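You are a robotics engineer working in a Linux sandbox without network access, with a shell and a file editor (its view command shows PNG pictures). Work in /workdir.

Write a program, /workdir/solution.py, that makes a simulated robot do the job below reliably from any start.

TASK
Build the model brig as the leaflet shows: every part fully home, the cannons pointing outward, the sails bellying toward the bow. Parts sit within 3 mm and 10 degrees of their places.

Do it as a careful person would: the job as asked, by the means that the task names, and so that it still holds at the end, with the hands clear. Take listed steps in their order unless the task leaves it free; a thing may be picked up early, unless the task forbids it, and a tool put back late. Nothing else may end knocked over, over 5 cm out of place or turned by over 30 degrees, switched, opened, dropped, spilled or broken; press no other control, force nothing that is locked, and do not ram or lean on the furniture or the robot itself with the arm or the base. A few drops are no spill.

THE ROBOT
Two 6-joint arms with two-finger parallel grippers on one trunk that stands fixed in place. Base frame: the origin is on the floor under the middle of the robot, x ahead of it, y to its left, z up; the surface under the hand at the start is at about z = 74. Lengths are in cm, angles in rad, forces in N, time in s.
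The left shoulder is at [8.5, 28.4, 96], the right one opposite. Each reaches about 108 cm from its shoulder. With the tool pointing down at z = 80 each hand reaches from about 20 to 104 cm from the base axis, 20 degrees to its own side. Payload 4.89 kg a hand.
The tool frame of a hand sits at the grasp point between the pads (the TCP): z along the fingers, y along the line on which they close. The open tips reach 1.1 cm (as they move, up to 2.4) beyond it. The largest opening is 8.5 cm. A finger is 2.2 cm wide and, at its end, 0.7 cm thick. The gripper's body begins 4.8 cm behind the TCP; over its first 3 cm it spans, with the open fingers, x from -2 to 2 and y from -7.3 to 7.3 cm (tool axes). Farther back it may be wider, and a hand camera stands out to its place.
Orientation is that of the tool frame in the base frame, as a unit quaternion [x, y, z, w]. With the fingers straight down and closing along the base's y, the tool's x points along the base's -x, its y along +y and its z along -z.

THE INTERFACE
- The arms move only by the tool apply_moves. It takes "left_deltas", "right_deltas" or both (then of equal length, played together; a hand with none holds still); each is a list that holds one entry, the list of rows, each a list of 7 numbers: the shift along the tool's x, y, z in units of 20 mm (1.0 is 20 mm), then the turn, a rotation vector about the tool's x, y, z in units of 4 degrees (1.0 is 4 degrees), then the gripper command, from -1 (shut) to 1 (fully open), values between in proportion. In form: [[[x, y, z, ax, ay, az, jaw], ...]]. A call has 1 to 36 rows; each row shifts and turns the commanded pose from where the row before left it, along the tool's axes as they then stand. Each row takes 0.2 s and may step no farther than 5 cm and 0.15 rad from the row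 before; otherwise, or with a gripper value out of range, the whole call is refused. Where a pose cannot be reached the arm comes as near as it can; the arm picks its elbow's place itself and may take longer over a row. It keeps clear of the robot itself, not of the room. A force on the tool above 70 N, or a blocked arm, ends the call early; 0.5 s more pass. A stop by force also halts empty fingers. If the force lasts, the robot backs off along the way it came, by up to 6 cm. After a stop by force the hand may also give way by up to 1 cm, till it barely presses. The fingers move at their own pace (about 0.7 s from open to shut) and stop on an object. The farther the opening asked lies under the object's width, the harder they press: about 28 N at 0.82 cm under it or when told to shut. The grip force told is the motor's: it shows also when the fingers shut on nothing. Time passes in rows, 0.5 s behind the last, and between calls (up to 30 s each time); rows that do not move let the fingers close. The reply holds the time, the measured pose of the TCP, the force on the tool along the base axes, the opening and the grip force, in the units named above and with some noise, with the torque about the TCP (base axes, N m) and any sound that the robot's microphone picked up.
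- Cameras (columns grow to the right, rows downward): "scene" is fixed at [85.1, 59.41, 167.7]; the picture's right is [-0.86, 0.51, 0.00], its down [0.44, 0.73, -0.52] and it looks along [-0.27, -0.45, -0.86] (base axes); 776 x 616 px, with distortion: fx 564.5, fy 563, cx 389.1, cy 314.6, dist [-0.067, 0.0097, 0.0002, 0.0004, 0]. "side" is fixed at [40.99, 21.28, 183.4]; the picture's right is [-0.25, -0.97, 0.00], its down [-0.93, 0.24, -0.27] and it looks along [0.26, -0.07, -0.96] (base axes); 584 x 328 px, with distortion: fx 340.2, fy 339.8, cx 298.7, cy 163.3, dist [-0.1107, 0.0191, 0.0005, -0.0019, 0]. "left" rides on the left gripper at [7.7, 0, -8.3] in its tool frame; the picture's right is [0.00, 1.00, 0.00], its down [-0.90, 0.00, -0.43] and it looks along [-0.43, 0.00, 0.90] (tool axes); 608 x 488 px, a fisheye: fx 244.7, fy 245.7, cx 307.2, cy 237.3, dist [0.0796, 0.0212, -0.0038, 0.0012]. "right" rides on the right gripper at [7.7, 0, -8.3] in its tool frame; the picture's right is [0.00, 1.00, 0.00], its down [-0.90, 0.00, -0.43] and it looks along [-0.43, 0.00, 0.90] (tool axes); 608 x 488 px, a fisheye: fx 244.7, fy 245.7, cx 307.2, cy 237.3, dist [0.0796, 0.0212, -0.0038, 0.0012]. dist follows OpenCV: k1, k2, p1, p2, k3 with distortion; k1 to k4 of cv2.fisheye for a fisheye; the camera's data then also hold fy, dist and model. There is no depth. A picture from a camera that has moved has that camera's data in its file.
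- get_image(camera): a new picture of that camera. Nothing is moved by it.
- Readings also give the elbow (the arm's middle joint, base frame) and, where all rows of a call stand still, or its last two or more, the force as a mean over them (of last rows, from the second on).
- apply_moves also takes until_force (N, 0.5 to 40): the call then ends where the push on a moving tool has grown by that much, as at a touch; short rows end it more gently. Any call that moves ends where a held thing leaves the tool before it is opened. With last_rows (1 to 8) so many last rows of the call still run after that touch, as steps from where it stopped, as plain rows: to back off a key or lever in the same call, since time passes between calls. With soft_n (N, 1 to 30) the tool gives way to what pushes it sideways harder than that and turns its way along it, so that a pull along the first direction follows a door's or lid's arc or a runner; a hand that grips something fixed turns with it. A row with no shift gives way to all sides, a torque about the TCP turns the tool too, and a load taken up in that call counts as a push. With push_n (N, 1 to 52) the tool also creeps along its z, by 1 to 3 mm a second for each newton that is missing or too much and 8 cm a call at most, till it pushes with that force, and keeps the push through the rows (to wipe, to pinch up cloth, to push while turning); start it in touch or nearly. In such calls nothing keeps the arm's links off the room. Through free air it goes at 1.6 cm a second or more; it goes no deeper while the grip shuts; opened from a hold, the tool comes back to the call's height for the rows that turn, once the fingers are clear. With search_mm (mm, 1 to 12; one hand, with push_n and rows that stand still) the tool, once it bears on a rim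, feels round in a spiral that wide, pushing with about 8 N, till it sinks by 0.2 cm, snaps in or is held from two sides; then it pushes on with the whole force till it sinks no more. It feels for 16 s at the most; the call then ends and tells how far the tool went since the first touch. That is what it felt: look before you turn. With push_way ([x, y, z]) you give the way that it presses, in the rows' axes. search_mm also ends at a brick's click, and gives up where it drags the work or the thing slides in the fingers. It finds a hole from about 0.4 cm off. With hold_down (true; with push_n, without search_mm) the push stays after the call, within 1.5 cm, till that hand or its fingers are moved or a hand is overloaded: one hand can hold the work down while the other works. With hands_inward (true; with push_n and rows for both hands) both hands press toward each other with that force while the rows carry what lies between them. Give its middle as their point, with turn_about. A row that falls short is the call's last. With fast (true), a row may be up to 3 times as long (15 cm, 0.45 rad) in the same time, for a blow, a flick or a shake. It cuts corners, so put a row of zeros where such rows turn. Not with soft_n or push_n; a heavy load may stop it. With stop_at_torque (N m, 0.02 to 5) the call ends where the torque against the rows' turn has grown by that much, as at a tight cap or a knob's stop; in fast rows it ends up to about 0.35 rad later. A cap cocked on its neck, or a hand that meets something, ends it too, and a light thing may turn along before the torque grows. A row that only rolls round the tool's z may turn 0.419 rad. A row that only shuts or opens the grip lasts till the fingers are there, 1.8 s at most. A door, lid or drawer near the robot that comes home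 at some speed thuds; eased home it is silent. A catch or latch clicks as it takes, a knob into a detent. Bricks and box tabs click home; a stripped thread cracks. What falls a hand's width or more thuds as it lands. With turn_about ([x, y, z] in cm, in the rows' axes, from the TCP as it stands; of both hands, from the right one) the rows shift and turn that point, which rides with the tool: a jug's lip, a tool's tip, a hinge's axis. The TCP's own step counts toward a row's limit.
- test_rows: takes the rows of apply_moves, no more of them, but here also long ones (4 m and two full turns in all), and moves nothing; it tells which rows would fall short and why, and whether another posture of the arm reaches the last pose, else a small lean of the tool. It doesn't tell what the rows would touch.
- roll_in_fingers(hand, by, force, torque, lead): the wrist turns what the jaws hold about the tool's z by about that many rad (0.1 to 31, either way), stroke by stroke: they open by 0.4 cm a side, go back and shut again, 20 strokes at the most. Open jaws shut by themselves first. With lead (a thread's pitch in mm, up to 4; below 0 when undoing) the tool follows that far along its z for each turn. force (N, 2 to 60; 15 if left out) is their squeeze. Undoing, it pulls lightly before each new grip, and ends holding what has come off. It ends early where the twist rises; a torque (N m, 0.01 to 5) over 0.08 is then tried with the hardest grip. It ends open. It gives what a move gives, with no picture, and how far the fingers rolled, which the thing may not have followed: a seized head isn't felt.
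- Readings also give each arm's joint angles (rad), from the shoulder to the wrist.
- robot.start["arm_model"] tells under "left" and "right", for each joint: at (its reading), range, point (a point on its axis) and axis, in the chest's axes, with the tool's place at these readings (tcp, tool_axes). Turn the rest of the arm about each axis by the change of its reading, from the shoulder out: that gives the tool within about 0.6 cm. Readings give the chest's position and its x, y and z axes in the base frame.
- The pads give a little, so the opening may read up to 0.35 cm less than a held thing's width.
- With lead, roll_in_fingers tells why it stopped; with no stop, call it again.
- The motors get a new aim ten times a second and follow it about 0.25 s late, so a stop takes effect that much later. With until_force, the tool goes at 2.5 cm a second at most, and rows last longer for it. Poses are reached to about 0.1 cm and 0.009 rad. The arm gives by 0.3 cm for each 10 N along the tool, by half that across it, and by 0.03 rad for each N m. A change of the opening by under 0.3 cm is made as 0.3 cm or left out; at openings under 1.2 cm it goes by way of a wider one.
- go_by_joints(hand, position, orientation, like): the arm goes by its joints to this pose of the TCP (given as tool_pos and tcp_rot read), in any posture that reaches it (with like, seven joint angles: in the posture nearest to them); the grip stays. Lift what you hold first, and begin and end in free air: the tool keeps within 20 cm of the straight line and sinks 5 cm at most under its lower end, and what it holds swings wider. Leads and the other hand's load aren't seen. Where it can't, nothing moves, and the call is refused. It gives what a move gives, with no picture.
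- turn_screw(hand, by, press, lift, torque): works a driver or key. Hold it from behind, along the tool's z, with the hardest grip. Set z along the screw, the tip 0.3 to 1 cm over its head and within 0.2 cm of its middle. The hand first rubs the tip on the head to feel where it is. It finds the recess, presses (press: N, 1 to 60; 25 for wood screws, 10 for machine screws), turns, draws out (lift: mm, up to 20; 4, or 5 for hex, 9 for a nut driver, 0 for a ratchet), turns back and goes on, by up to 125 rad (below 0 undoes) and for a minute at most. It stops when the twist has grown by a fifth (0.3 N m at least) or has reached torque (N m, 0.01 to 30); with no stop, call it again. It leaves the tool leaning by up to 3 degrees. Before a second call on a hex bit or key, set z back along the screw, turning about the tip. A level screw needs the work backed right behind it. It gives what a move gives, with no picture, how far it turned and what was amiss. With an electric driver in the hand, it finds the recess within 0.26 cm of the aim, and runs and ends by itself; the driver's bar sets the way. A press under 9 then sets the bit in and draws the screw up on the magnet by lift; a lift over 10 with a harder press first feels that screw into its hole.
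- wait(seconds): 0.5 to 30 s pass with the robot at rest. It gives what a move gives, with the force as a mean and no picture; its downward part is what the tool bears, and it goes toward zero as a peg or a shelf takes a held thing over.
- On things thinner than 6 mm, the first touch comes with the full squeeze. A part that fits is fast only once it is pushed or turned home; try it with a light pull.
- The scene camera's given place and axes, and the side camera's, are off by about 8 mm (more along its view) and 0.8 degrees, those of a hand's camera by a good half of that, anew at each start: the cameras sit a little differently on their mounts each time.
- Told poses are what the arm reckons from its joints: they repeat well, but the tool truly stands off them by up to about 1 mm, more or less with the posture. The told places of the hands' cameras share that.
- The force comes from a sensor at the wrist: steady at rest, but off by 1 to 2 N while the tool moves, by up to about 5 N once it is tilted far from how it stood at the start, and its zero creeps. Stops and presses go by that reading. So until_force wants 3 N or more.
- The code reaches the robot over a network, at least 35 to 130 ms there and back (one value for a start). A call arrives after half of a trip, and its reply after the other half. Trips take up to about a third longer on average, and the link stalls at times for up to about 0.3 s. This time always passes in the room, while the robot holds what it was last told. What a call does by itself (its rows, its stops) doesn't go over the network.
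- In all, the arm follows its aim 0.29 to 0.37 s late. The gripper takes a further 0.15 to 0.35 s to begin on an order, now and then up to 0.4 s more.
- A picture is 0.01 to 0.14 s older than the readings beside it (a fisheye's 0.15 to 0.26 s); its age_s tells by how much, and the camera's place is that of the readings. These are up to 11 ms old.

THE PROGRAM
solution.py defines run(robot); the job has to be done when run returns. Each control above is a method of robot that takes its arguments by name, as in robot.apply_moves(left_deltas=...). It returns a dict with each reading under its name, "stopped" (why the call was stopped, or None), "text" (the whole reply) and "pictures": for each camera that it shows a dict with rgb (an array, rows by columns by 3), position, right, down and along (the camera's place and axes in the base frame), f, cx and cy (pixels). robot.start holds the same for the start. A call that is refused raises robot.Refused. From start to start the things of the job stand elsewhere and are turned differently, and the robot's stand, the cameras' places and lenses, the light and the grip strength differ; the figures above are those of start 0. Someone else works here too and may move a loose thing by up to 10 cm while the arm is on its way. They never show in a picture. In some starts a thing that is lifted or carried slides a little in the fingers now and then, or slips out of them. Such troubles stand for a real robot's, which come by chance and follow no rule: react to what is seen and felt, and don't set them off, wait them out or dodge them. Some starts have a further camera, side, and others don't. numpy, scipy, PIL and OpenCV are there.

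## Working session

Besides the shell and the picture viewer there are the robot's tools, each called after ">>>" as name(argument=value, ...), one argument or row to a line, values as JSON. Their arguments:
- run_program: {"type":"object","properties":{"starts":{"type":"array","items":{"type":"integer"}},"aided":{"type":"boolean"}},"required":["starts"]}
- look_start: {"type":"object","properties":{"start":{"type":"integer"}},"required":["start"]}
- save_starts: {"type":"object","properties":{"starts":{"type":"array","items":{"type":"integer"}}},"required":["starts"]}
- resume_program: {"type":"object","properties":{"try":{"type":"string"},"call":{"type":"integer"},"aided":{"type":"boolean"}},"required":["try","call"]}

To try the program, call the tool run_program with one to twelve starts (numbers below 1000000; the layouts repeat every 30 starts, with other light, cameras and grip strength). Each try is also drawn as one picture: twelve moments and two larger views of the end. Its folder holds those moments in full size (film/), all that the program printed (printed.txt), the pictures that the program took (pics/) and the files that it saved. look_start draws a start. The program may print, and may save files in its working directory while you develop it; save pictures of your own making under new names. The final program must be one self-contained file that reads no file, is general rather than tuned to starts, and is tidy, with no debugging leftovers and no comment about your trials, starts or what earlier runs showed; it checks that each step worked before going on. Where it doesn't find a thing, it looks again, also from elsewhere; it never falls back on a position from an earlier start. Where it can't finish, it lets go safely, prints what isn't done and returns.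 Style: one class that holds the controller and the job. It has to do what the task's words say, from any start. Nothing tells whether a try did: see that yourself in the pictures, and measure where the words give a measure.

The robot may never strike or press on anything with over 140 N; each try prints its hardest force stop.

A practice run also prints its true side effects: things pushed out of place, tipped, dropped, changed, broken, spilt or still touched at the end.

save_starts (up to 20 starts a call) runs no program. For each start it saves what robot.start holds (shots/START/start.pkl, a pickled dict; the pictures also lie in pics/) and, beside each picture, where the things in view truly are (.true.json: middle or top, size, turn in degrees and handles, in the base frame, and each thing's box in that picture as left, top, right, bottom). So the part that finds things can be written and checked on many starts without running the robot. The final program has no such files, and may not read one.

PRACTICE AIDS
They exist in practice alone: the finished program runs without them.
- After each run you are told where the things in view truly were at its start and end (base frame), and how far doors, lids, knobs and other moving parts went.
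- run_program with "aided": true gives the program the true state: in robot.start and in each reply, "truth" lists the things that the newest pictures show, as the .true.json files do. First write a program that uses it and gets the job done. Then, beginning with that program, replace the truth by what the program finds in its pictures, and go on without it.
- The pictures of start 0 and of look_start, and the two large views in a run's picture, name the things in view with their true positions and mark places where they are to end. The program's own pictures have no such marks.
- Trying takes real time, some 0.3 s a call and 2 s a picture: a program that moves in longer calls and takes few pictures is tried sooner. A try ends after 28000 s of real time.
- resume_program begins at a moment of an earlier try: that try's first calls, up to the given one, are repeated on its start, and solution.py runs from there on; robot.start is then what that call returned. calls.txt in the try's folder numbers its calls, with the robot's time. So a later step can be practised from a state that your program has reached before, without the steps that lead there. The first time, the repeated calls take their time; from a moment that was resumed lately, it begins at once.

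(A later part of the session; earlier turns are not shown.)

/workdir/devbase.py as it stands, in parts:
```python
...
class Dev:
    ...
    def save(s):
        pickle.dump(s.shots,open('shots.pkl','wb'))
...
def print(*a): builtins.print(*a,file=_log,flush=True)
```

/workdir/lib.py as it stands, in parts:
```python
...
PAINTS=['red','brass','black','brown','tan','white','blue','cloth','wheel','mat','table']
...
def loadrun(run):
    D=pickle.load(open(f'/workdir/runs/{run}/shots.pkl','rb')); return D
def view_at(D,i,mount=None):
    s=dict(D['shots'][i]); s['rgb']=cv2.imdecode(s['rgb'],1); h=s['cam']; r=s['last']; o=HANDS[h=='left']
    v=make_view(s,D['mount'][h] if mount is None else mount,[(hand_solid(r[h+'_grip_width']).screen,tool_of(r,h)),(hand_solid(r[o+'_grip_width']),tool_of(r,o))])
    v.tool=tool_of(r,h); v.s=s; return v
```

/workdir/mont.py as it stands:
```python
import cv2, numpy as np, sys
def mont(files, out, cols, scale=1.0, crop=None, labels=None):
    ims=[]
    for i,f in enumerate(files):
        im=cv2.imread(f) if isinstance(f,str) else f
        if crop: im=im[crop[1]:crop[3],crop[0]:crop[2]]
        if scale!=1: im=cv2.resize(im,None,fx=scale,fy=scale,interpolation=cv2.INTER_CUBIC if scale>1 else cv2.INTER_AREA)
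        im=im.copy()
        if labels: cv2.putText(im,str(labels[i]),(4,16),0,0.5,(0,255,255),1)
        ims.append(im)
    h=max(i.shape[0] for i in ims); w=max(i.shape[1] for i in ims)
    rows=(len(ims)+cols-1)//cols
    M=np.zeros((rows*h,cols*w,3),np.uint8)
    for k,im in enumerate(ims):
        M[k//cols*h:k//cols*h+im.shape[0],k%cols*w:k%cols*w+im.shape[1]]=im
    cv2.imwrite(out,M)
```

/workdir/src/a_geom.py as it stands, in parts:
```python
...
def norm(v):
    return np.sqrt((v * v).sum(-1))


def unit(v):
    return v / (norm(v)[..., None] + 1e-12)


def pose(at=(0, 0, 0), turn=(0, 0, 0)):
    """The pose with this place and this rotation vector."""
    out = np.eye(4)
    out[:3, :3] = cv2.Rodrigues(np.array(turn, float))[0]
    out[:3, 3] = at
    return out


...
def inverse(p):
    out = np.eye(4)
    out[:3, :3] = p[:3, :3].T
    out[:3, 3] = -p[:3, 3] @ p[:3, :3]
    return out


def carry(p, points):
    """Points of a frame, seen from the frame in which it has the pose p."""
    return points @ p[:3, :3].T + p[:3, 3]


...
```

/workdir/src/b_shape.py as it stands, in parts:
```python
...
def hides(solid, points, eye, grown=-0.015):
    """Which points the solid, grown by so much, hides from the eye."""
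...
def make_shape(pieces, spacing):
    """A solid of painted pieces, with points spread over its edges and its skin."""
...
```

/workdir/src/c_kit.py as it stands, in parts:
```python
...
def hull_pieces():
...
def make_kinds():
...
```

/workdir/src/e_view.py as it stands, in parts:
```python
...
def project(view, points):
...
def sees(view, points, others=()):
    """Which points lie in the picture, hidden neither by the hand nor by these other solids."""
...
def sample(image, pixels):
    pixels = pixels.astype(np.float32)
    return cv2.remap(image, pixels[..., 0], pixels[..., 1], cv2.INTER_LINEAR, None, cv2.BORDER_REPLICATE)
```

```bash
cd /workdir && cat src/m_* src/n_* src/p_*
```

```text
# -------------------------------------------------------------------------------- the job

class BrigBuilder:
    """Drives both arms and builds the brig."""

    def __init__(self, robot):
        self.robot, self.reading = robot, robot.start
        self.kinds = make_kinds()
        self.steps = make_seats(self.kinds)
        self.jaw = dict.fromkeys(HANDS, FULL_OPENING)
        self.mount = dict.fromkeys(HANDS, np.eye(4))
        self.load = dict.fromkeys(HANDS)
        self.hull = Record(kind=None, shape=make_shape(hull_pieces(), 0.5), place=None, loose=False)
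        self.mat = None
        self.things = []
        self.cloud = None

    # ---- the robot

    def tool(self, hand):
        tool = pose(self.reading[hand + '_tool_pos'])
        tool[:3, :3] = Rotation.from_quat(self.reading[hand + '_tcp_rot']).as_matrix()
        return tool

    def width(self, hand):
        return self.reading[hand + '_grip_width']

    def follow(self, hand, poses, **options):
        """Takes the tool through these poses, one to a row. Tells whether it got through unstopped."""
        jaw = float(np.clip(2 * self.jaw[hand] / FULL_OPENING - 1, -1, 1))
        steps = [inverse(a) @ b for a, b in zip([self.tool(hand)] + poses, poses)]
        rows = [[*map(float, step[:3, 3] / 2), *map(float, np.degrees(turn_of(step)) / 4), jaw] for step in steps]
        for first in range(0, len(rows), 36):
            self.reading = self.robot.apply_moves(**{hand + '_deltas': [rows[first:first + 36]]}, **options)
            if self.reading['stopped']:
                return False
        return True

    def move(self, hand, goal, stride=2.0, **options):
        return self.follow(hand, between(self.tool(hand), goal, stride) + [goal], **options)

    def set_jaw(self, hand, opening):
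        self.jaw[hand] = min(opening, FULL_OPENING)
        self.follow(hand, [self.tool(hand)])

    def view_of(self, hand, picture):
        screens = [(hand_solid(self.width(hand)).screen, self.tool(hand))]
        other = HANDS[hand == 'left']
        return make_view(picture, self.mount[hand], screens + [(hand_solid(self.width(other)), self.tool(other))])

    def snap(self, hand):
        return self.view_of(hand, self.robot.get_image(camera=hand)['pictures'][hand])

    # ---- what is in the way

    def add(self, thing):
        self.things.append(thing)
        self.cloud = None

    def remove(self, thing):
        self.things = [other for other in self.things if other is not thing]
        self.cloud = None

    def relocate(self, thing, place):
        thing.place, self.cloud = place, None

    def solids(self, *skip):
        return [(thing.shape, thing.place) for thing in self.things if not any(thing is s for s in skip)]

    def floor(self, points):
        """The height of the mat or the table under these points."""
        if self.mat is None:
            return np.full(points.shape[:-1], MAT_TOP)
        on_mat = (abs(carry(inverse(self.mat.place), points)[..., :2]) < self.mat.half + 0.15).all(-1)
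        return np.where(on_mat, MAT_TOP, TABLE_TOP)

    def obstacles(self, skip=()):
        """Points all over the known things."""
        key = tuple(map(id, skip))
        self.cloud = self.cloud or {}
        if key not in self.cloud:
            clouds = [carry(place, shape.cloud) for shape, place in self.solids(*skip)]
            self.cloud[key] = np.vstack(clouds + [np.zeros((1, 3))]).astype(np.float32)
        return self.cloud[key]

    def room(self, hand, tool, opening, load=None, skip=()):
        """How far arm, hand and load would keep from everything, up to 3 cm; below 0 if out of reach."""
        posture = arm_posture(hand, tool)
        if posture is None:
            return -1.0
        room, cloud = 3.0, self.obstacles(skip)
        bodies = [(hand_solid(opening), tool)] + ([(load.shape, tool @ load.grip)] if load else [])
        for solid, place in bodies:
            corners = carry(place, solid.corners)
            room = min(room, (corners[:, 2] - self.floor(corners)).min())
            near = cloud[cloud[:, 2] > corners[:, 2].min() - room]
            near = carry(inverse(place).astype(np.float32), near)
            near = near[((near > solid.corners.min(0) - room) & (near < solid.corners.max(0) + room)).all(1)]
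            if len(near):
                room = min(room, distance(solid, near).min())
        lowest = posture.joints[:, 2].min()
        near = cloud[cloud[:, 2] > lowest - 10][::3]
        for a, b in zip(posture.joints, posture.joints[1:]):
            along = np.clip((near - a) @ (b - a) / norm(b - a) ** 2, 0, 1)
            room = min(room, norm(near - a - along[:, None] * (b - a)).min(initial=99) - 7)
        return min(room, lowest - MAT_TOP - 8)

    # ---- getting about

    def raised(self, hand, tool, height):
        """This pose at that height, drawn in toward the arm's foot as far as its reach demands."""
        inward = unit(np.array([6, 42 if hand == 'left' else -42, 0]) - tool[:3, 3] * (1, 1, 0))
        poses = (nudged(tool, max(height - tool[2, 3], 0) * Z + pull * inward) for pull in range(0, 30, 2))
        return next((p for p in poses if arm_posture(hand, p)), tool)

    def route(self, hand, goal):
        """A clear way to the goal, as low as it may be; None if there is none."""
        start, load = self.tool(hand), self.load[hand]
        opening = self.width(hand) if load else max(self.width(hand), self.jaw[hand])
        ends = [(end[:3, 3], self.room(hand, end, opening, load)) for end in (start, goal)]

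        def reachable(poses):
            postures = [arm_posture(hand, p) for p in poses]
            return all(postures) and all(abs(a.roll - b.roll) < 1 for a, b in zip(postures, postures[1:]))

        @functools.cache
        def leg(i, j):
            a, b = stops[i], stops[j]
            if np.allclose(a, b):
                return [], []
            for winding in (0, -1, 1):
                poses = between(a, b, 2.0, winding)
                if reachable([a] * bool(arm_posture(hand, a)) + poses):
                    checks = [[p, None] for first in range(4) for p in poses[first::4]]
                    return between(a, b, 3.5 if load else 4.5, winding) + [b], checks
            return None

        def clear(checks, margin):
            for check in checks:
                if check[1] is None:
                    check[1] = self.room(hand, check[0], opening, load)
                if check[1] < min(margin, *[room - 0.1 + margin / 8 * norm(check[0][:3, 3] - at) for at, room in ends]):
                    return False
            return True

        stops, ways = [start, goal], [(0, 1)]
        for z in np.arange(min(start[2, 3], goal[2, 3]) + 3, 126, 4):
            n = len(stops)
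            front = pose((45, (start[1, 3] + goal[1, 3]) / 2, z)) @ DOWN
            stops += [self.raised(hand, start, z), self.raised(hand, goal, z), front]
            ways.insert(n // 3 + 1, (0, n, n + 1, 1))
            ways += [(0, n, n + 2, n + 1, 1)] * int(z > 100)
        for margin, way in itertools.product((1.8, 0.9, 0.3), ways):
            legs = [leg(i, j) for i, j in zip(way, way[1:])]
            if all(legs) and all(clear(checks, margin) for _, checks in legs):
                return [p for poses, _ in legs for p in poses] + [goal]
        return None

    def park(self, hand):
        """Takes a hand to its own side, out of the other's way."""
        side = 1 if hand == 'left' else -1
        goal = pose((38, 62 * side, 106)) @ spin(Z, 40 * side) @ DOWN
        if norm(self.tool(hand)[:3, 3] - goal[:3, 3]) > 3:
            poses = self.route(hand, goal)
            return bool(poses) and self.follow(hand, poses)
        return True

    def travel(self, hand, goal, opening=None):
        """Goes to a pose by a clear way, once the other hand is aside. Tells whether it arrived."""
        if opening is not None:
            self.jaw[hand] = min(opening, FULL_OPENING)
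        poses = self.park(HANDS[hand == 'left']) and self.route(hand, goal)
        if not poses or not self.follow(hand, poses):
            return False
        return norm(self.tool(hand)[:3, 3] - goal[:3, 3]) < 1.5 and angle_between(self.tool(hand), goal) < 3

    def look(self, hand, target, away, yaw, tilt=0):
        """A picture of the target, from the clear pose that is nearest to the one asked for."""
        changes = itertools.product((0, 25, -25, 50, -50), (0, 12, 24, 36, -12), (0, 4, 8))
        for turn, lean, more in sorted(changes, key=lambda c: abs(c[0]) / 25 + abs(c[1]) / 12 + c[2] / 4):
            tool = aiming(target, away + more, yaw + turn, tilt + lean)
            if self.room(hand, tool, self.jaw[hand]) > 2.5 and self.travel(hand, tool):
                return self.snap(hand)
        return None

    # ---- finding things

    def find_ship(self):
        """Finds the hull, and from its deck how each hand's camera sits. Gives the pictures taken."""
        views = [self.view_of(hand, self.robot.start['pictures'][hand]) for hand in HANDS]
        place, match = find_hull(views)
        for hand, y in (('left', 10), ('right', -10), ('left', 35), ('right', -35)):
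            if match < 0.45:
                views.append(self.look(hand, np.array([68, y, DECK_TOP]), 34, 0))
                place, match = find_hull(list(filter(None, views)))
        if match < 0.45:
            return []
        guard = Record(kind=None, shape=make_shape([(box(100, 40, -8, 5, 0, -5), 'mat')], 2), place=place, loose=False)
        self.add(guard)
        views, places = [], []
        for hand, side in zip(HANDS[::-1], (-1, 1)):
            own = []
            for x, away, yaw, tilt in ((0, 27, 0, 0), (4, 21, -80, 0), (-8, 22, -30, 25), (-4, 21, 80, 0), (6, 22, 30, 25)):
                own += filter(None, [self.look(hand, carry(place, x * X), away, yaw, tilt)])
            fitted, self.mount[hand], share = calibrate(own, find_hull(own, place)[0])
            self.note('calibrated', hand, len(own), share, fitted[:3, 3], np.degrees(turn_of(fitted)[2]), self.mount[hand][:3, 3])
            views, places = views + own, places + [fitted]
        self.remove(guard)
        half = inverse(places[0]) @ places[1]
        self.hull.place = places[0] @ pose(half[:3, 3] / 2, turn_of(half) / 2)
        self.add(self.hull)
        return views

    # ---- choosing a grip

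    def seat_place(self, seat):
        return (seat.on.part if seat.on else self.hull).place @ seat.offset

    def opening_at(self, hand, tool, width, thing, extras):
        """The first of these openings with which the fingers get to the tool's pose and away; else None."""
        if self.room(hand, tool, width, skip=[thing]) < 0.12:
            return None
        for extra in extras:
            if width + extra <= FULL_OPENING and all(
                    self.room(hand, tool @ pose(-back * Z), width + extra, skip=[thing]) > need
                    for back, need in ((0, 0.14), (1.2, 0.2), (3, 0.3), (6, 0.6))):
                return width + extra
        return None

    def plan(self, thing, start, goals, rise, ceiling=9.0):
        """The best hand and grip to take a part from start to one of the goals, with `rise` of room above it."""
        kind, options = thing.kind, []
        grips = grips_of(kind)
        picks = start @ grips.tools
        tips = np.array([[(x, y * (w / 2 + 0.75), tip_of(w), 1) for x in (-1.1, 1.1) for y in (-1, 1)]
                         for w in np.unique(grips.widths)])[np.unique(grips.widths, return_inverse=True)[1]]

        def awkward(tools):
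            tilt = np.degrees(np.arccos(np.clip(-tools[:, 2, 2], -1, 1)))
            corners = (tips @ tools.transpose(0, 2, 1))[..., :3]
            low = (corners[..., 2] - self.floor(corners)).min(1)
            return np.where((tilt < 64) & (low > 0.12), (tilt / 40) ** 1.5 + 0.1 * (low < 0.25), np.inf)

        hidden = 1.5 * (grips.tools[:, :3, 0] @ kind.eye_side < -0.1)
        for g, goal in enumerate(goals):
            costs = grips.costs + hidden + 0.5 * awkward(picks) + awkward(goal @ grips.tools)
            options += [(costs[i], g, i) for i in np.flatnonzero(costs < ceiling)]

        @functools.cache
        def strain(hand, g, i):
            tool, up = (picks[i], kind.depth + 1) if g is None else (goals[g] @ grips.tools[i], rise)
            postures = [arm_posture(hand, p) for p in (tool, nudged(tool, up * Z), tool @ pose(-6 * Z))]
            if not all(postures) or max(abs(p.roll) for p in postures) > 2.85:
                return np.inf
            spare = min(p.spare for p in postures)
            return np.inf if spare < 1.2 else 1 / spare + 0.02 * abs(postures[0].roll)

        @functools.cache
        def opening(hand, g, i):
            tool, extras = (picks[i], (1.6, 0.8)) if g is None else (goals[g] @ grips.tools[i], (0.9, 0.5))
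            if self.room(hand, nudged(tool, 2.5 * Z), grips.widths[i], skip=[thing]) < 0.2:
                return None
            return self.opening_at(hand, tool, grips.widths[i], thing, extras)

        best = None
        for cost, g, i in sorted(options):
            if best and cost >= best.cost - 0.12:
                break
            for hand in HANDS:
                total = cost + strain(hand, None, i)
                total = total + strain(hand, g, i) if total < ceiling else total
                if (total < (best.cost if best else ceiling) and grip_fits(kind, i)
                        and opening(hand, g, i) and opening(hand, None, i)):
                    best = Record(cost=total, hand=hand, tool=grips.tools[i], width=grips.widths[i], goal=g,
                                  opening=opening(hand, None, i), release=opening(hand, g, i))
        return best

    def plan_seating(self, thing, start, seats):
        """The best plan that takes a part from start straight into one of these seats."""
        choices = [(seat, variant) for seat in seats for variant in thing.kind.variants]
        plan = self.plan(thing, start, [self.seat_place(seat) @ variant for seat, variant in choices],
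                         thing.kind.depth + 2, ceiling=3.5)
        if plan:
            plan.seat, plan.variant = choices[plan.goal]
        return plan
```

```bash
cd /workdir && cat src/q_* dev_head.py dev_tail.py lib.py devlib.py mk.sh
```

```text
    # ---- handling a part

    def refit(self, thing, views):
        """Fits a loose part anew to these pictures. Gives the share of its edges that they bear out."""
        if thing.resting:
            stiffness = springs((0.5, 0.5, 0.02), (0.1, 0.1, 8))
        else:
            stiffness = springs((0.3, 0.3, 0.05), (2, 2, 4))
        place, share = fit_edges(thing.shape, thing.place, views, stiffness, self.solids(thing))
        self.relocate(thing, place)
        return share

    def grasp(self, thing, plan):
        """Takes up a part from just above it. Tells whether it is in the hand."""
        hand, tool = plan.hand, thing.place @ plan.tool
        self.jaw[hand] = plan.opening
        self.move(hand, tool @ pose(-2.5 * Z))
        if self.move(hand, tool, 0.5, until_force=8):
            self.set_jaw(hand, 0)
            if abs(self.width(hand) - plan.width + 0.1) < 0.4:
                grip, meant = inverse(self.tool(hand)) @ thing.place, inverse(plan.tool)
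                grip = swing(grip[:3, :3] @ meant[1, :3], Y) @ pose(-tip_of(plan.width) * Z) @ grip
                thing.grip = pose((0, meant[1, 3] - grip[1, 3], tip_of(plan.width))) @ grip
                self.remove(thing)
                self.load[hand] = thing
                rise = thing.kind.depth + 0.8 if thing.kind.stand else 2
                return self.move(hand, nudged(self.tool(hand), rise * Z), 0.6)
            self.set_jaw(hand, plan.opening + 0.6)
        self.move(hand, self.tool(hand) @ pose(-6 * Z))
        return False

    def refit_load(self, hand, view):
        """Fits the held part to the hand's picture. Gives the share of its edges that it bears out."""
        thing, tool = self.load[hand], self.tool(hand)
        stiffness = springs((0.1, 0.04, 0.02), (0.4, 1.0, 1.0), tool)
        place, share = fit_edges(thing.shape, tool @ thing.grip, [view], stiffness, about=carry(tool, 1.5 * Z))
        thing.grip = inverse(tool) @ place
        return share

    def sight_seat(self, seat, view, hand):
        """Where the seat is, as this hand's picture shows it."""
        load = self.load[hand]
        others = [(load.shape, self.tool(hand) @ load.grip)]
        if seat.on:
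            support = seat.on.part
            foot = carry(support.place, support.kind.depth / 2 * Z)
            place, share = fit_edges(support.shape, support.place, [view], springs((0.1, 0.1, 0.02), (1, 1, 1.5)),
                                     others + self.solids(support, self.hull), foot)
            if share > 0.3:
                self.relocate(support, place)
            return self.seat_place(seat)
        at = carry(self.hull.place, seat.offset[:3, 3] * (1, 1, 0))
        stiffness, moved = springs((0.1, 0.1, 0.01), (0.02, 0.02, 0.3)), np.zeros(6)
        for reach in (3, 2, 1.5):
            rims, gain, miss, clear = measure_rims(view, nudged(self.hull.place, moved[:3], moved[3:], at), reach,
                                                   others + self.solids(self.hull))
            moved += solve_robustly(np.c_[gain, np.cross(rims - at, gain)], miss,
                                    clear / (1 + (norm(rims - at) / 7) ** 2), stiffness, moved, 0.3 * reach)
        return nudged(self.seat_place(seat), moved[:3], moved[3:], at)

    def settle_at(self, hand, goal, up):
        """Comes down on a pose exactly; small steps stick, so a miss is made good from higher up."""
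        self.move(hand, goal, 0.5)
        for _ in range(2):
            miss = goal[:3, 3] - self.tool(hand)[:3, 3]
            if norm(miss - (miss @ up) * up) < 0.03 and angle_between(self.tool(hand), goal) < 0.3:
                break
            above = nudged(goal, up)
            self.follow(hand, [above, above] + between(above, goal, 0.5) + [goal])

    def insert(self, hand, plan):
        """Sets the held part into its seat. Gives the seat's place once the part is home, else None."""
        thing, depth = self.load[hand], plan.seat.kind.depth
        target = self.seat_place(plan.seat)

        def tool_at(height):
            return target @ pose(height * Z) @ plan.variant @ inverse(thing.grip)

        def gap():
            return (inverse(target) @ self.tool(hand) @ thing.grip)[2, 3]

        if not self.travel(hand, tool_at(depth + 1.6)):
            return None
        for attempt in range(4):
            view = self.snap(hand)
            self.refit_load(hand, view)
            target = self.sight_seat(plan.seat, view, hand)
            up = target[:3, 2]
            self.settle_at(hand, tool_at(depth + 0.4), up)
            self.move(hand, nudged(self.tool(hand), -(gap() + 0.5) * up), 0.1 + depth / 20, until_force=6)
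            self.note('gap', gap())
            way = [float(v) for v in -up @ self.tool(hand)[:3, :3]]
            if gap() > 0.2:
                self.follow(hand, [self.tool(hand)] * 2, push_n=12, search_mm=3, push_way=way)
                self.note('gap after search', gap())
            if gap() < 0.2:
                self.experiment(hand, up, way, gap)
                return target
            self.move(hand, tool_at(depth + 1.6), 0.6)
        return None

    def release(self, hand, place, opening):
        """Lets the held part go, where it stands at this place, and draws the hand away."""
        thing, self.load[hand] = self.load[hand], None
        thing.place = place
        self.add(thing)
        self.set_jaw(hand, opening)
        tool = self.tool(hand)
        self.follow(hand, between(tool, tool @ pose(-6 * Z), 1.5) + [tool @ pose(-6 * Z)])

PAINTS=['red','brass','black','brown','tan','white','blue','cloth','wheel','mat','table']

import pickle, time, builtins, traceback
np.set_printoptions(precision=2, suppress=True, linewidth=200)
_log = open('log.txt', 'w')
def log(*a): builtins.print(*[round(float(x), 3) if isinstance(x, (float, np.floating)) else x for x in a], file=_log, flush=True)
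NAMES={'ship cannon':'cannon','ship boat':'boat','ship helm':'helm','thick mast':'mast'}
def truth_place(x):
    n=NAMES.get(x['name'],x['name']); c=x['centre']; z=x['foot_top_z'][0]; p=pose((c[0],c[1],z))@spin(Z,x['yaw'])
    if n=='cannon': p=p@spin(Z,180)@pose((0,-0.75,0))
    if n=='pennant': p=p@pose((-1.3,0,0))
    if 'sail' in n:
        p=p@pose((-0.8,0,0)); p[2,3]=x['foot_top_z'][1]-1.72
    return n,p
def brief(p): return f'{p[:3,3]} {np.degrees(turn_of(p)).round(1)}'

class Spy:
    def __init__(s, robot): s.r=robot; s.start=robot.start; s.Refused=robot.Refused; s.n=0; s.shots=[]; s.truth={}; s.last=robot.start; s.keep(robot.start); s.t=0
    def keep(s, r):
        for x in r.get('truth') or []: s.truth[x['name'],tuple(x['centre'])]=x
    def apply_moves(s, **k):
        r=s.r.apply_moves(**k); s.n+=1; h='left' if 'left_deltas' in k else 'right'; s.last=r
        o={a:b for a,b in k.items() if 'deltas' not in a and a!='push_way'}
        log(f"  [{s.n}] t={r['clock']:.0f}",h[0],len(k[h+'_deltas'][0]),o or '',np.array(r[h+'_tool_pos']),'F',r[h+'_contact_force'],'w',r[h+'_grip_width'],(r['stopped'] or '')[:150])
        for k2 in r:
            if 'sound' in k2 or 'heard' in k2: log('SOUND',k2,r[k2])
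        return r
    def get_image(s, camera):
        r=s.r.get_image(camera=camera); s.n+=1; s.keep(r)
        p=dict(r['pictures'][camera]); p['cam']=camera; p['last']={k:v for k,v in s.last.items() if k not in('pictures','arm_model','truth')}; p['truth']=r.get('truth'); p['n']=s.n
        p['rgb']=cv2.imencode('.png',p['rgb'],[cv2.IMWRITE_PNG_COMPRESSION,1])[1]
        s.shots.append(p); log(f'  [{s.n}] picture',len(s.shots)-1,camera)
        return r

class Dev(BrigBuilder):
    def note(self,*a): log(*a)
    def snap(self,hand):
        v=super().snap(hand); s=self.robot.shots[-1]
        s['world']=[(t.kind.name if t.kind else 'hull' if t is self.hull else None,t.place.copy(),t.loose) for t in self.things]
        s['load']=self.load[hand] and (self.load[hand].kind.name,self.load[hand].grip.copy())
        return v
    def refit(self,thing,views):
        a=thing.place; q=super().refit(thing,views); log('refit',thing.kind.name,q,'moved',brief(inverse(a)@thing.place)); return q
    def refit_load(self,hand,view):
        a=self.load[hand].grip; q=super().refit_load(hand,view); b=self.load[hand].grip
        log('refit_load',q,'shift',b[:3,3]-a[:3,3],'turn',np.degrees(turn_of(b@inverse(a)))); return q
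    def sight_seat(self,seat,view,hand):
        a=self.seat_place(seat); b=super().sight_seat(seat,view,hand)
        log('seat',b[:3,3],'shift',b[:3,3]-a[:3,3],'turn',np.degrees(turn_of(b@inverse(a)))); return b
    def experiment(self,hand,up,way,gap):
        self.move(hand,nudged(self.tool(hand),0.5*up),0.1,until_force=4); log('pulled before push',gap()); fast=self.reading['stopped']
        self.move(hand,nudged(self.tool(hand),-0.9*up),0.15,until_force=6); log('back',gap())
        self.follow(hand,[self.tool(hand)]*2,push_n=20,push_way=way); log('pushed',gap())
        if not fast:
            self.move(hand,nudged(self.tool(hand),0.5*up),0.1,until_force=4); log('pulled',gap())
            self.move(hand,nudged(self.tool(hand),-0.9*up),0.15,until_force=8); log('back',gap())
    def build(self):
        views=self.find_ship()
        self.mat=Record(place=self.hull.place@pose((1.5,-4.5,-7.3)),half=np.array([44,18.]))
        guard=Record(kind=None,shape=make_shape([(box(100,40,-8,5,0,-5),'mat')],2),place=self.hull.place,loose=False); self.add(guard)
        for hand,spots in (('left',[(0,-13),(-18,-13),(-36,-13),(-38,4),(-20,5)]),('right',[(0,5),(20,5),(38,4),(36,-13),(18,-13)])):
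            for x,y in spots: views+=filter(None,[self.look(hand,carry(self.hull.place,np.array([x,y,-7.3])),26,0)])
        self.remove(guard)
        self.add(Record(kind=None,shape=make_shape([(box(0.2,70,0,30),'white')],1.0),place=pose(self.hull.place[:3,3]+(15,-5,-8))@spin(Y,30),loose=False))
        for x in self.robot.truth.values():
            n,p=truth_place(x); k=self.kinds[n]
            if x['tilt']>10:
                self.add(Record(kind=None,shape=make_shape([(box(5,5,0,3),'red')],0.5),place=p,loose=False)); continue
            self.add(Record(kind=k,shape=k.shape,place=p,loose=True,resting=not k.stand))
        for t in list(self.things):
            if t.kind:
                self.refit(t,sorted(views,key=lambda v:norm(v.pose[:3,3]-t.place[:3,3]))[:4])
                if t.kind.stand: self.add(Record(kind=None,shape=t.kind.stand.shape,place=t.place@t.kind.stand.place,loose=False))
        self.found=[(t.kind.name,t.place) for t in self.things if t.kind]
        if ONLY_SURVEY: return
        for seats in self.steps:
            for _ in seats:
                free=[s for s in seats if s.part is None and (s.on is None or s.on.part)]
                parts=[x for x in self.things if x.kind is seats[0].kind and x.loose]
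                plans=[p for p in [(self.plan_seating(x,x.place,free),x) for x in parts] if p[0]]
                if not plans: log('NO PLAN',seats[0].kind.name); continue
                p,x=min(plans,key=lambda p:p[0].cost); h=p.hand
                log('=====',x.kind.name,brief(x.place),h,'cost',p.cost,'w',p.width,p.opening,p.release,'tool',brief(p.tool),'cpu',time.process_time())
                if not self.travel(h,x.place@p.tool@pose(-6*Z),p.opening): log('NO TRAVEL'); continue
                self.refit(x,[self.snap(h)])
                if not self.grasp(x,p): log('NO GRASP'); self.load[h]=None; self.set_jaw(h,4); continue
                t=self.insert(h,p)
                if t is None:
                    log('NO INSERT')
                    if self.width(h)>0.3: return
                    self.load[h]=None; self.set_jaw(h,4); self.snap(h); continue
                x.loose=False; p.seat.part=x; self.release(h,t,p.release)
                v=self.snap(h)
                pl,q=fit_edges(x.shape,t,[v],springs((0.1,0.1,0.02),(1,1,2)),self.solids(x),carry(t,x.kind.depth/2*Z)); self.relocate(x,pl)
                log('home',q,brief(inverse(t)@pl),[y for y in self.robot.shots[-1]['truth'] or [] if NAMES.get(y['name'],y['name'])==x.kind.name and norm(np.array(y['centre'][:2])-t[:2,3])<2])
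        self.park('left'); self.park('right')
ONLY_SURVEY=True
def run(robot):
    spy=Spy(robot); d=Dev(spy)
    try: d.build()
    except Exception: log(traceback.format_exc()); raise
    finally:
        pickle.dump(dict(shots=spy.shots,mount=d.mount,hull=d.hull.place,found=getattr(d,'found',None),truth=list(spy.truth.values())),open('shots.pkl','wb')); log('cpu',time.process_time())
import glob,pickle,json,time,sys
PAINTS=['red','brass','black','brown','tan','white','blue','cloth','wheel','mat','table']
exec(''.join(open(f).read() for f in sorted(glob.glob('/workdir/src/[a-y]_*.py'))))
from mont import mont
np.set_printoptions(precision=3,suppress=True,linewidth=160)
def load(run): return pickle.load(open(f'/workdir/runs/{run}/shots.pkl','rb'))
def tool_of(r,h):
    p=pose(r[h+'_tool_pos']); p[:3,:3]=Rotation.from_quat(r[h+'_tcp_rot']).as_matrix(); return p
def overlay(v,items,size=300,half=None,flip=False,centre=None):
    uvs=[project(v,carry(pl,outline(sh,carry(inverse(pl),v.pose[:3,3]))[0])) for sh,pl in items]
    uv=uvs[0] if len(uvs) and len(uvs[0]) else np.array([[300.,240]])
    c=(uv.min(0)+uv.max(0))/2 if centre is None else np.array(centre); h=half or (uv.max(0)-uv.min(0)).max()/2+8; s=size/2/h*(-1 if flip else 1)
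    im=cv2.warpAffine(np.ascontiguousarray(v.rgb[...,::-1]),np.array([[s,0,size/2-s*c[0]],[0,s,size/2-s*c[1]]]),(size,size),flags=cv2.INTER_CUBIC)
    for u in uvs:
        for q in (u-c)*s+size/2: cv2.circle(im,tuple(np.round(q).astype(int)),0,(255,0,255),1)
    return im
def loadrun(run):
    D=pickle.load(open(f'/workdir/runs/{run}/shots.pkl','rb')); return D
def view_at(D,i,mount=None):
    s=dict(D['shots'][i]); s['rgb']=cv2.imdecode(s['rgb'],1); h=s['cam']; r=s['last']; o=HANDS[h=='left']
    v=make_view(s,D['mount'][h] if mount is None else mount,[(hand_solid(r[h+'_grip_width']).screen,tool_of(r,h)),(hand_solid(r[o+'_grip_width']),tool_of(r,o))])
    v.tool=tool_of(r,h); v.s=s; return v
from lib import *
NAMES={'ship cannon':'cannon','ship boat':'boat','ship helm':'helm','thick mast':'mast'}
def all_truth(k):
    out={}
    for f in glob.glob(f'/workdir/shots/{k}/pics/*.true.json'):
        for x in json.load(open(f))['things']: out[x['name'],tuple(x['centre'])]=x
    return list(out.values())
def truth_place(x):
    n=NAMES.get(x['name'],x['name']); c=x['centre']; z=x['foot_top_z'][0]; p=pose((c[0],c[1],z))@spin(Z,x['yaw'])
    if n=='cannon': p=p@spin(Z,180)@pose((0,-0.75,0))
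    if n=='pennant': p=p@pose((-1.3,0,0))
    if 'sail' in n:
        p=p@pose((-0.8,0,0)); p[2,3]=x['foot_top_z'][1]-1.72
    return n,p
def fake_world(b,tr):
    b.mat=Record(place=b.hull.place@pose((1.5,-4.5,-7.3)),half=np.array([44,18.]))
    for x in tr:
        n,p=truth_place(x); k=b.kinds[n]
        if x['tilt']>10: 
            b.add(Record(kind=None,shape=make_shape([(box(5,5,0,3),'red')],0.5),place=p,loose=False)); continue
        b.add(Record(kind=k,shape=k.shape,place=p,loose=True,resting=True))
        if k.stand: b.add(Record(kind=None,shape=k.stand.shape,place=p@k.stand.place,loose=False))
    b.add(Record(kind=None,shape=make_shape([(box(0.2,70,0,30),'white')],1.0),place=pose(b.hull.place[:3,3]+(15,-5,-8))@spin(Y,30),loose=False))
#!/bin/bash
cd /workdir; cat src/a_*.py dev_head.py src/[b-y]_*.py dev_tail.py > solution.py; python3 -m py_compile solution.py
```

```bash
cd /workdir && ls runs && cat mont.py && ls runs/012_start34 && cat > t7.py <<'E'
from lib import *
D=loadrun('012_start34')
ims=[np.ascontiguousarray(view_at(D,i).rgb[...,::-1]) for i in (0,10,11,12,13,14,15,16,17,18,19,7)]
cv2.imwrite('v/m1.png',np.vstack([np.hstack(ims[i:i+3]) for i in (0,3,6,9)]))
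for t in D['truth']: print(t)
E
python3 t7.py
```

```text
002_start1
004_start0
005_start0
006_start0
006_start10
006_start3
007_start0
008_start0
009_start0
009_start1
010_start0
010_start1
010_start7
010_start9
011_start1
012_start33
012_start34
012_start35
012_start36
012_start42
012_start44
012_start45
012_start47
012_start50
012_start53
012_start56
012_start58
import cv2, numpy as np, sys
def mont(files, out, cols, scale=1.0, crop=None, labels=None):
    ims=[]
    for i,f in enumerate(files):
        im=cv2.imread(f) if isinstance(f,str) else f
        if crop: im=im[crop[1]:crop[3],crop[0]:crop[2]]
        if scale!=1: im=cv2.resize(im,None,fx=scale,fy=scale,interpolation=cv2.INTER_CUBIC if scale>1 else cv2.INTER_AREA)
        im=im.copy()
        if labels: cv2.putText(im,str(labels[i]),(4,16),0,0.5,(0,255,255),1)
        ims.append(im)
    h=max(i.shape[0] for i in ims); w=max(i.shape[1] for i in ims)
    rows=(len(ims)+cols-1)//cols
    M=np.zeros((rows*h,cols*w,3),np.uint8)
    for k,im in enumerate(ims):
        M[k//cols*h:k//cols*h+im.shape[0],k%cols*w:k%cols*w+im.shape[1]]=im
    cv2.imwrite(out,M)
calls.txt
film
film.png
log.txt
pics
printed.txt
shots.pkl
solution.py
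{'name': 'ship cannon', 'centre': [46.9, 32.2, 75.3], 'size': [1.6, 4.2, 2.5], 'yaw': 180.0, 'tilt': 0, 'foot_top_z': [74.0, 76.5]}
{'name': 'ship cannon', 'centre': [48.9, 11.8, 76.1], 'size': [1.6, 4.2, 2.5], 'yaw': -102.0, 'tilt': 0, 'foot_top_z': [74.8, 77.3]}
{'name': 'ship cannon', 'centre': [55.7, 15.0, 76.1], 'size': [1.6, 4.2, 2.5], 'yaw': -88.0, 'tilt': 0, 'foot_top_z': [74.8, 77.3]}
{'name': 'ship cannon', 'centre': [59.6, 11.6, 76.1], 'size': [1.6, 4.2, 2.5], 'yaw': 82.0, 'tilt': 0, 'foot_top_z': [74.8, 77.3]}
{'name': 'deck house', 'centre': [51.7, -6.6, 76.7], 'size': [5.0, 4.2, 3.8], 'yaw': 14.0, 'tilt': 0, 'foot_top_z': [74.8, 78.6]}
{'name': 'ship boat', 'centre': [55.4, 0.5, 76.0], 'size': [5.9, 2.2, 2.4], 'yaw': -160.0, 'tilt': 0, 'foot_top_z': [74.8, 77.2]}
{'name': 'ship helm', 'centre': [57.1, -11.5, 76.8], 'size': [1.8, 2.8, 4.1], 'yaw': -93.0, 'tilt': 0, 'foot_top_z': [74.8, 78.9]}
{'name': 'thick mast', 'centre': [76.0, -27.0, 80.9], 'size': [1.9, 1.9, 12.2], 'yaw': -90.0, 'tilt': 0, 'foot_top_z': [74.8, 87.0]}
{'name': 'wide sail', 'centre': [73.0, 41.2, 78.9], 'size': [3.4, 14.5, 5.6], 'yaw': -90.0, 'tilt': 2, 'foot_top_z': [76.0, 81.7]}
{'name': 'topmast', 'centre': [89.6, -27.7, 75.0], 'size': [3.4, 3.4, 9.5], 'yaw': -93.0, 'tilt': 99, 'foot_top_z': [72.6, 77.4]}
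{'name': 'narrow sail', 'centre': [57.0, 41.2, 79.1], 'size': [3.2, 11.0, 5.2], 'yaw': -90.0, 'tilt': 2, 'foot_top_z': [76.4, 81.8]}
{'name': 'pennant', 'centre': [52.3, -36.5, 76.8], 'size': [4.0, 1.4, 4.0], 'yaw': 108.0, 'tilt': 0, 'foot_top_z': [74.8, 78.8]}
{'name': 'thick mast', 'centre': [76.0, -34.0, 80.9], 'size': [1.9, 1.9, 12.2], 'yaw': -90.0, 'tilt': 0, 'foot_top_z': [74.8, 87.0]}
{'name': 'wide sail', 'centre': [73.0, 33.7, 78.9], 'size': [3.4, 14.5, 5.6], 'yaw': -90.0, 'tilt': 2, 'foot_top_z': [76.0, 81.8]}
{'name': 'topmast', 'centre': [63.7, -32.0, 79.5], 'size': [3.4, 3.4, 9.5], 'yaw': -19.0, 'tilt': 0, 'foot_top_z': [74.8, 84.3]}
{'name': 'narrow sail', 'centre': [57.0, 33.7, 79.1], 'size': [3.2, 11.0, 5.2], 'yaw': -90.0, 'tilt': 2, 'foot_top_z': [76.4, 81.8]}
```

View /workdir/v/m1.png

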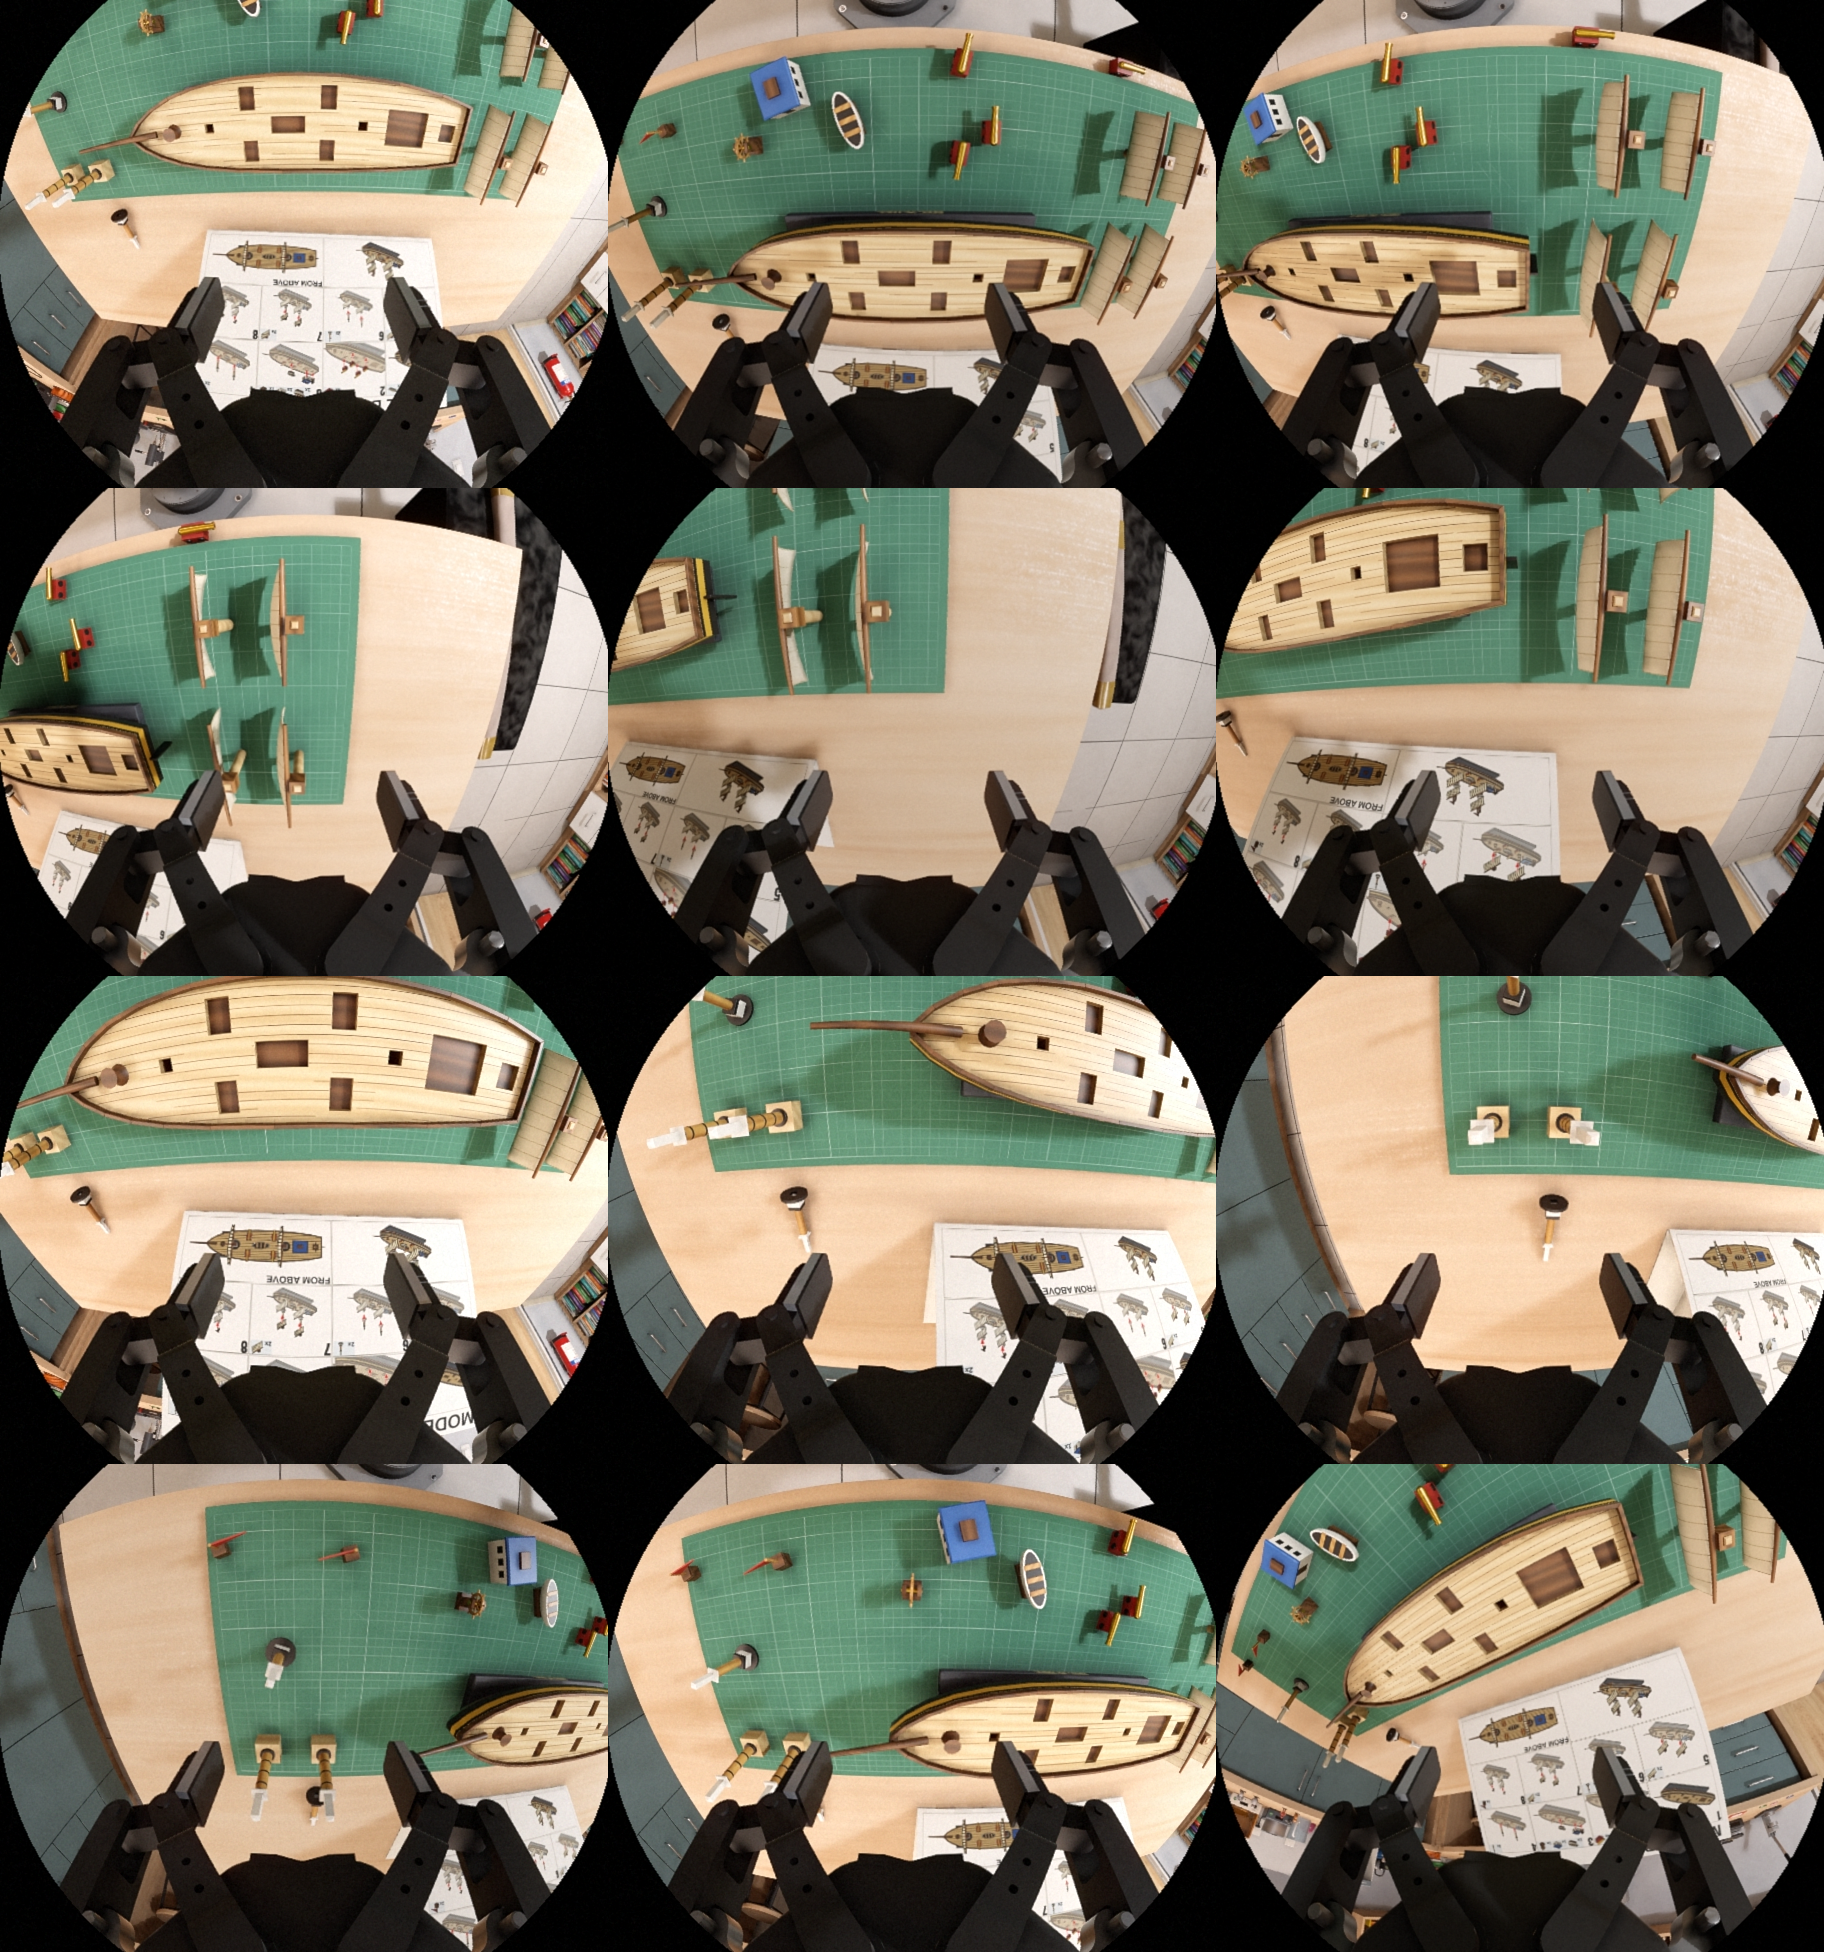

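```bash
cd /workdir && cat > col1.py <<'E'
from lib import *
kinds=make_kinds(); hs=make_shape(hull_pieces(),0.5)
rows=[]; runs=sorted(glob.glob('runs/012_*'))+sorted(glob.glob('runs/010_*'))
rng=np.random.default_rng(0)
for ri,r in enumerate(runs):
    D=loadrun(r[5:]); hull=D['hull']
    found=D.get('found') or [(n,p) for n,p,l in D['shots'][20]['world'] if n and n!='hull']
    things=[(kinds[n].shape,p,n) for n,p in found]+[(hs,hull,'hull')]
    things+=[(kinds[n].stand.shape,p@kinds[n].stand.place,'stand '+n) for n,p in found if kinds[n].stand]
    for i in range(20):
        v=view_at(D,i); eye=v.pose[:3,3]
        g=carry(hull,np.c_[rng.uniform(-52,55,3000),rng.uniform(-24,20,3000),np.full(3000,-7.3)])
        l=carry(inverse(hull),g); on=(abs(l[:,0]-1.5)<42)&(abs(l[:,1]+4.5)<16.5); off=((abs(l[:,0]-1.5)>47)|(l[:,1]>15.5))&((abs(l[:,0])>28)|(l[:,1]<17))
        s=sees(v,g,[t[:2] for t in things])&(norm(g-eye)<42)
        c=sample(v.smooth,project(v,g)[None])[0].astype(float)
        if (s&on).sum()<30: continue
        ref=np.median(c[s&on],0)
        for m,p in ((on,'mat'),(off,'table')):
            for x in c[s&m][:150]: rows.append([ri,i,-1,PAINTS.index(p),1,*x,*ref])
        for sh,pl,n in things:
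            if norm(pl[:3,3]-eye)>42: continue
            e=carry(inverse(pl),eye); cs=(unit(e-sh.skin_at)*sh.skin_way).sum(1); k=np.flatnonzero(cs>0.15)
            if n=='hull': k=k[::10]
            k=k[~hides(sh,sh.skin_at[k],e)]; P=carry(pl,sh.skin_at[k]); s=sees(v,P,[t[:2] for t in things if t[1] is not pl]); k=k[s]
            if not len(k): continue
            c=sample(v.smooth,project(v,P[s])[None])[0]
            names=list(kinds)+['hull']; ni=names.index(n) if n in names else 10
            rows+=np.c_[np.tile([ri,i,ni],(len(k),1)),sh.skin_paint[k],cs[k]*sh.skin_area[k],c,np.tile(ref,(len(k),1))].tolist()
    R=np.array([x for x in rows if x[0]==ri]); 
    print(r[5:],*[f"{p} "+' '.join(str(np.median(R[(R[:,3]==PAINTS.index(p))&((R[:,1]//5%2==0)==(h==0) if 0 else (np.isin(R[:,1],[0,1,2,3,4,15,16,17,18,19])==(h==0)))][:,5:8],0).astype(int)) for h in (0,1)) for p in ('mat','table','red','white')])
np.save('col.npy',np.array(rows,np.float32))
E
python3 col1.py
```

```text
012_start33 mat [114 169 142] [ 97 147 123] table [254 229 195] [249 231 210] red [98 44 28] [101  55  39] white [213 210 193] [190 189 182]
012_start34 mat [ 93 136 111] [ 88 131 106] table [235 198 163] [227 195 167] red [87 32 18] [97 41 25] white [177 172 158] [168 166 157]
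012_start35 mat [59 94 69] [ 65 104  80] table [185 149 112] [206 183 151] red [49 19  9] [68 35 22] white [139 132 114] [163 161 148]
012_start36 mat [ 65 109  86] [ 69 113  91] table [184 157 123] [218 204 186] red [59 25 14] [83 33 22] white [160 157 143] [157 154 145]
012_start42 mat [ 51 100  87] [ 57 102  87] table [168 159 138] [185 164 141] red [66 27 20] [78 29 21] white [103 115 112] [116 122 121]
012_start44 mat [ 63 105  86] [ 68 111  90] table [180 156 126] [219 198 179] red [46 17  9] [73 30 21] white [150 151 144] [157 160 155]
012_start45 mat [ 87 133 106] [ 91 135 109] table [214 180 140] [253 230 204] red [86 48 27] [93 48 31] white [188 182 166] [202 194 182]
012_start47 mat [ 69 114  94] [ 70 118  99] table [199 168 136] [213 186 160] red [44 20 11] [83 42 31] white [156 153 143] [170 174 173]
012_start50 mat [ 68 115  95] [ 80 131 110] table [196 171 140] [244 230 207] red [69 33 19] [85 43 31] white [136 131 117] [181 188 184]
012_start53 mat [ 65 105  77] [56 91 72] table [195 170 132] [158 143 123] red [52 20  9] [59 24 13] white [138 134 116] [126 126 115]
012_start56 mat [ 63 105  81] [ 71 118  92] table [182 154 120] [219 199 167] red [74 37 24] [83 39 24] white [157 151 135] [157 158 144]
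012_start58 mat [56 99 85] [45 83 72] table [180 154 131] [161 144 128] red [43 19 12] [48 23 16] white [151 152 148] [124 126 126]
010_start0 mat [ 74 120  92] [ 62 106  81] table [212 177 136] [201 182 155] red [77 37 23] [76 33 21] white [174 167 148] [162 164 149]
010_start1 mat [58 99 77] [ 77 122  95] table [183 155 121] [234 202 170] red [50 19 10] [91 35 21] white [143 145 129] [150 149 135]
010_start7 mat [59 99 78] [ 72 120  97] table [175 150 118] [216 196 168] red [61 25 16] [91 40 26] white [126 128 117] [158 163 155]
010_start9 mat [ 67 107  81] [ 73 117  93] table [189 155 119] [226 199 168] red [85 39 26] [89 39 27] white [145 137 119] [152 152 138]
```

```bash
cd /workdir && python3 -c "
from mont import *
mont([f'shots/{k}/pics/'+[f for f in __import__('os').listdir(f'shots/{k}/pics') if f.endswith('scene.png')][0] for k in range(40)],'v/m1.png',8,0.3,labels=range(40))"; python3 -c "import matplotlib; print(matplotlib.__version__)"
```

```text
Traceback (most recent call last):
  File "<string>", line 1, in <module>
    import matplotlib; print(matplotlib.__version__)
    ^^^^^^^^^^^^^^^^^
ModuleNotFoundError: No module named 'matplotlib'
```

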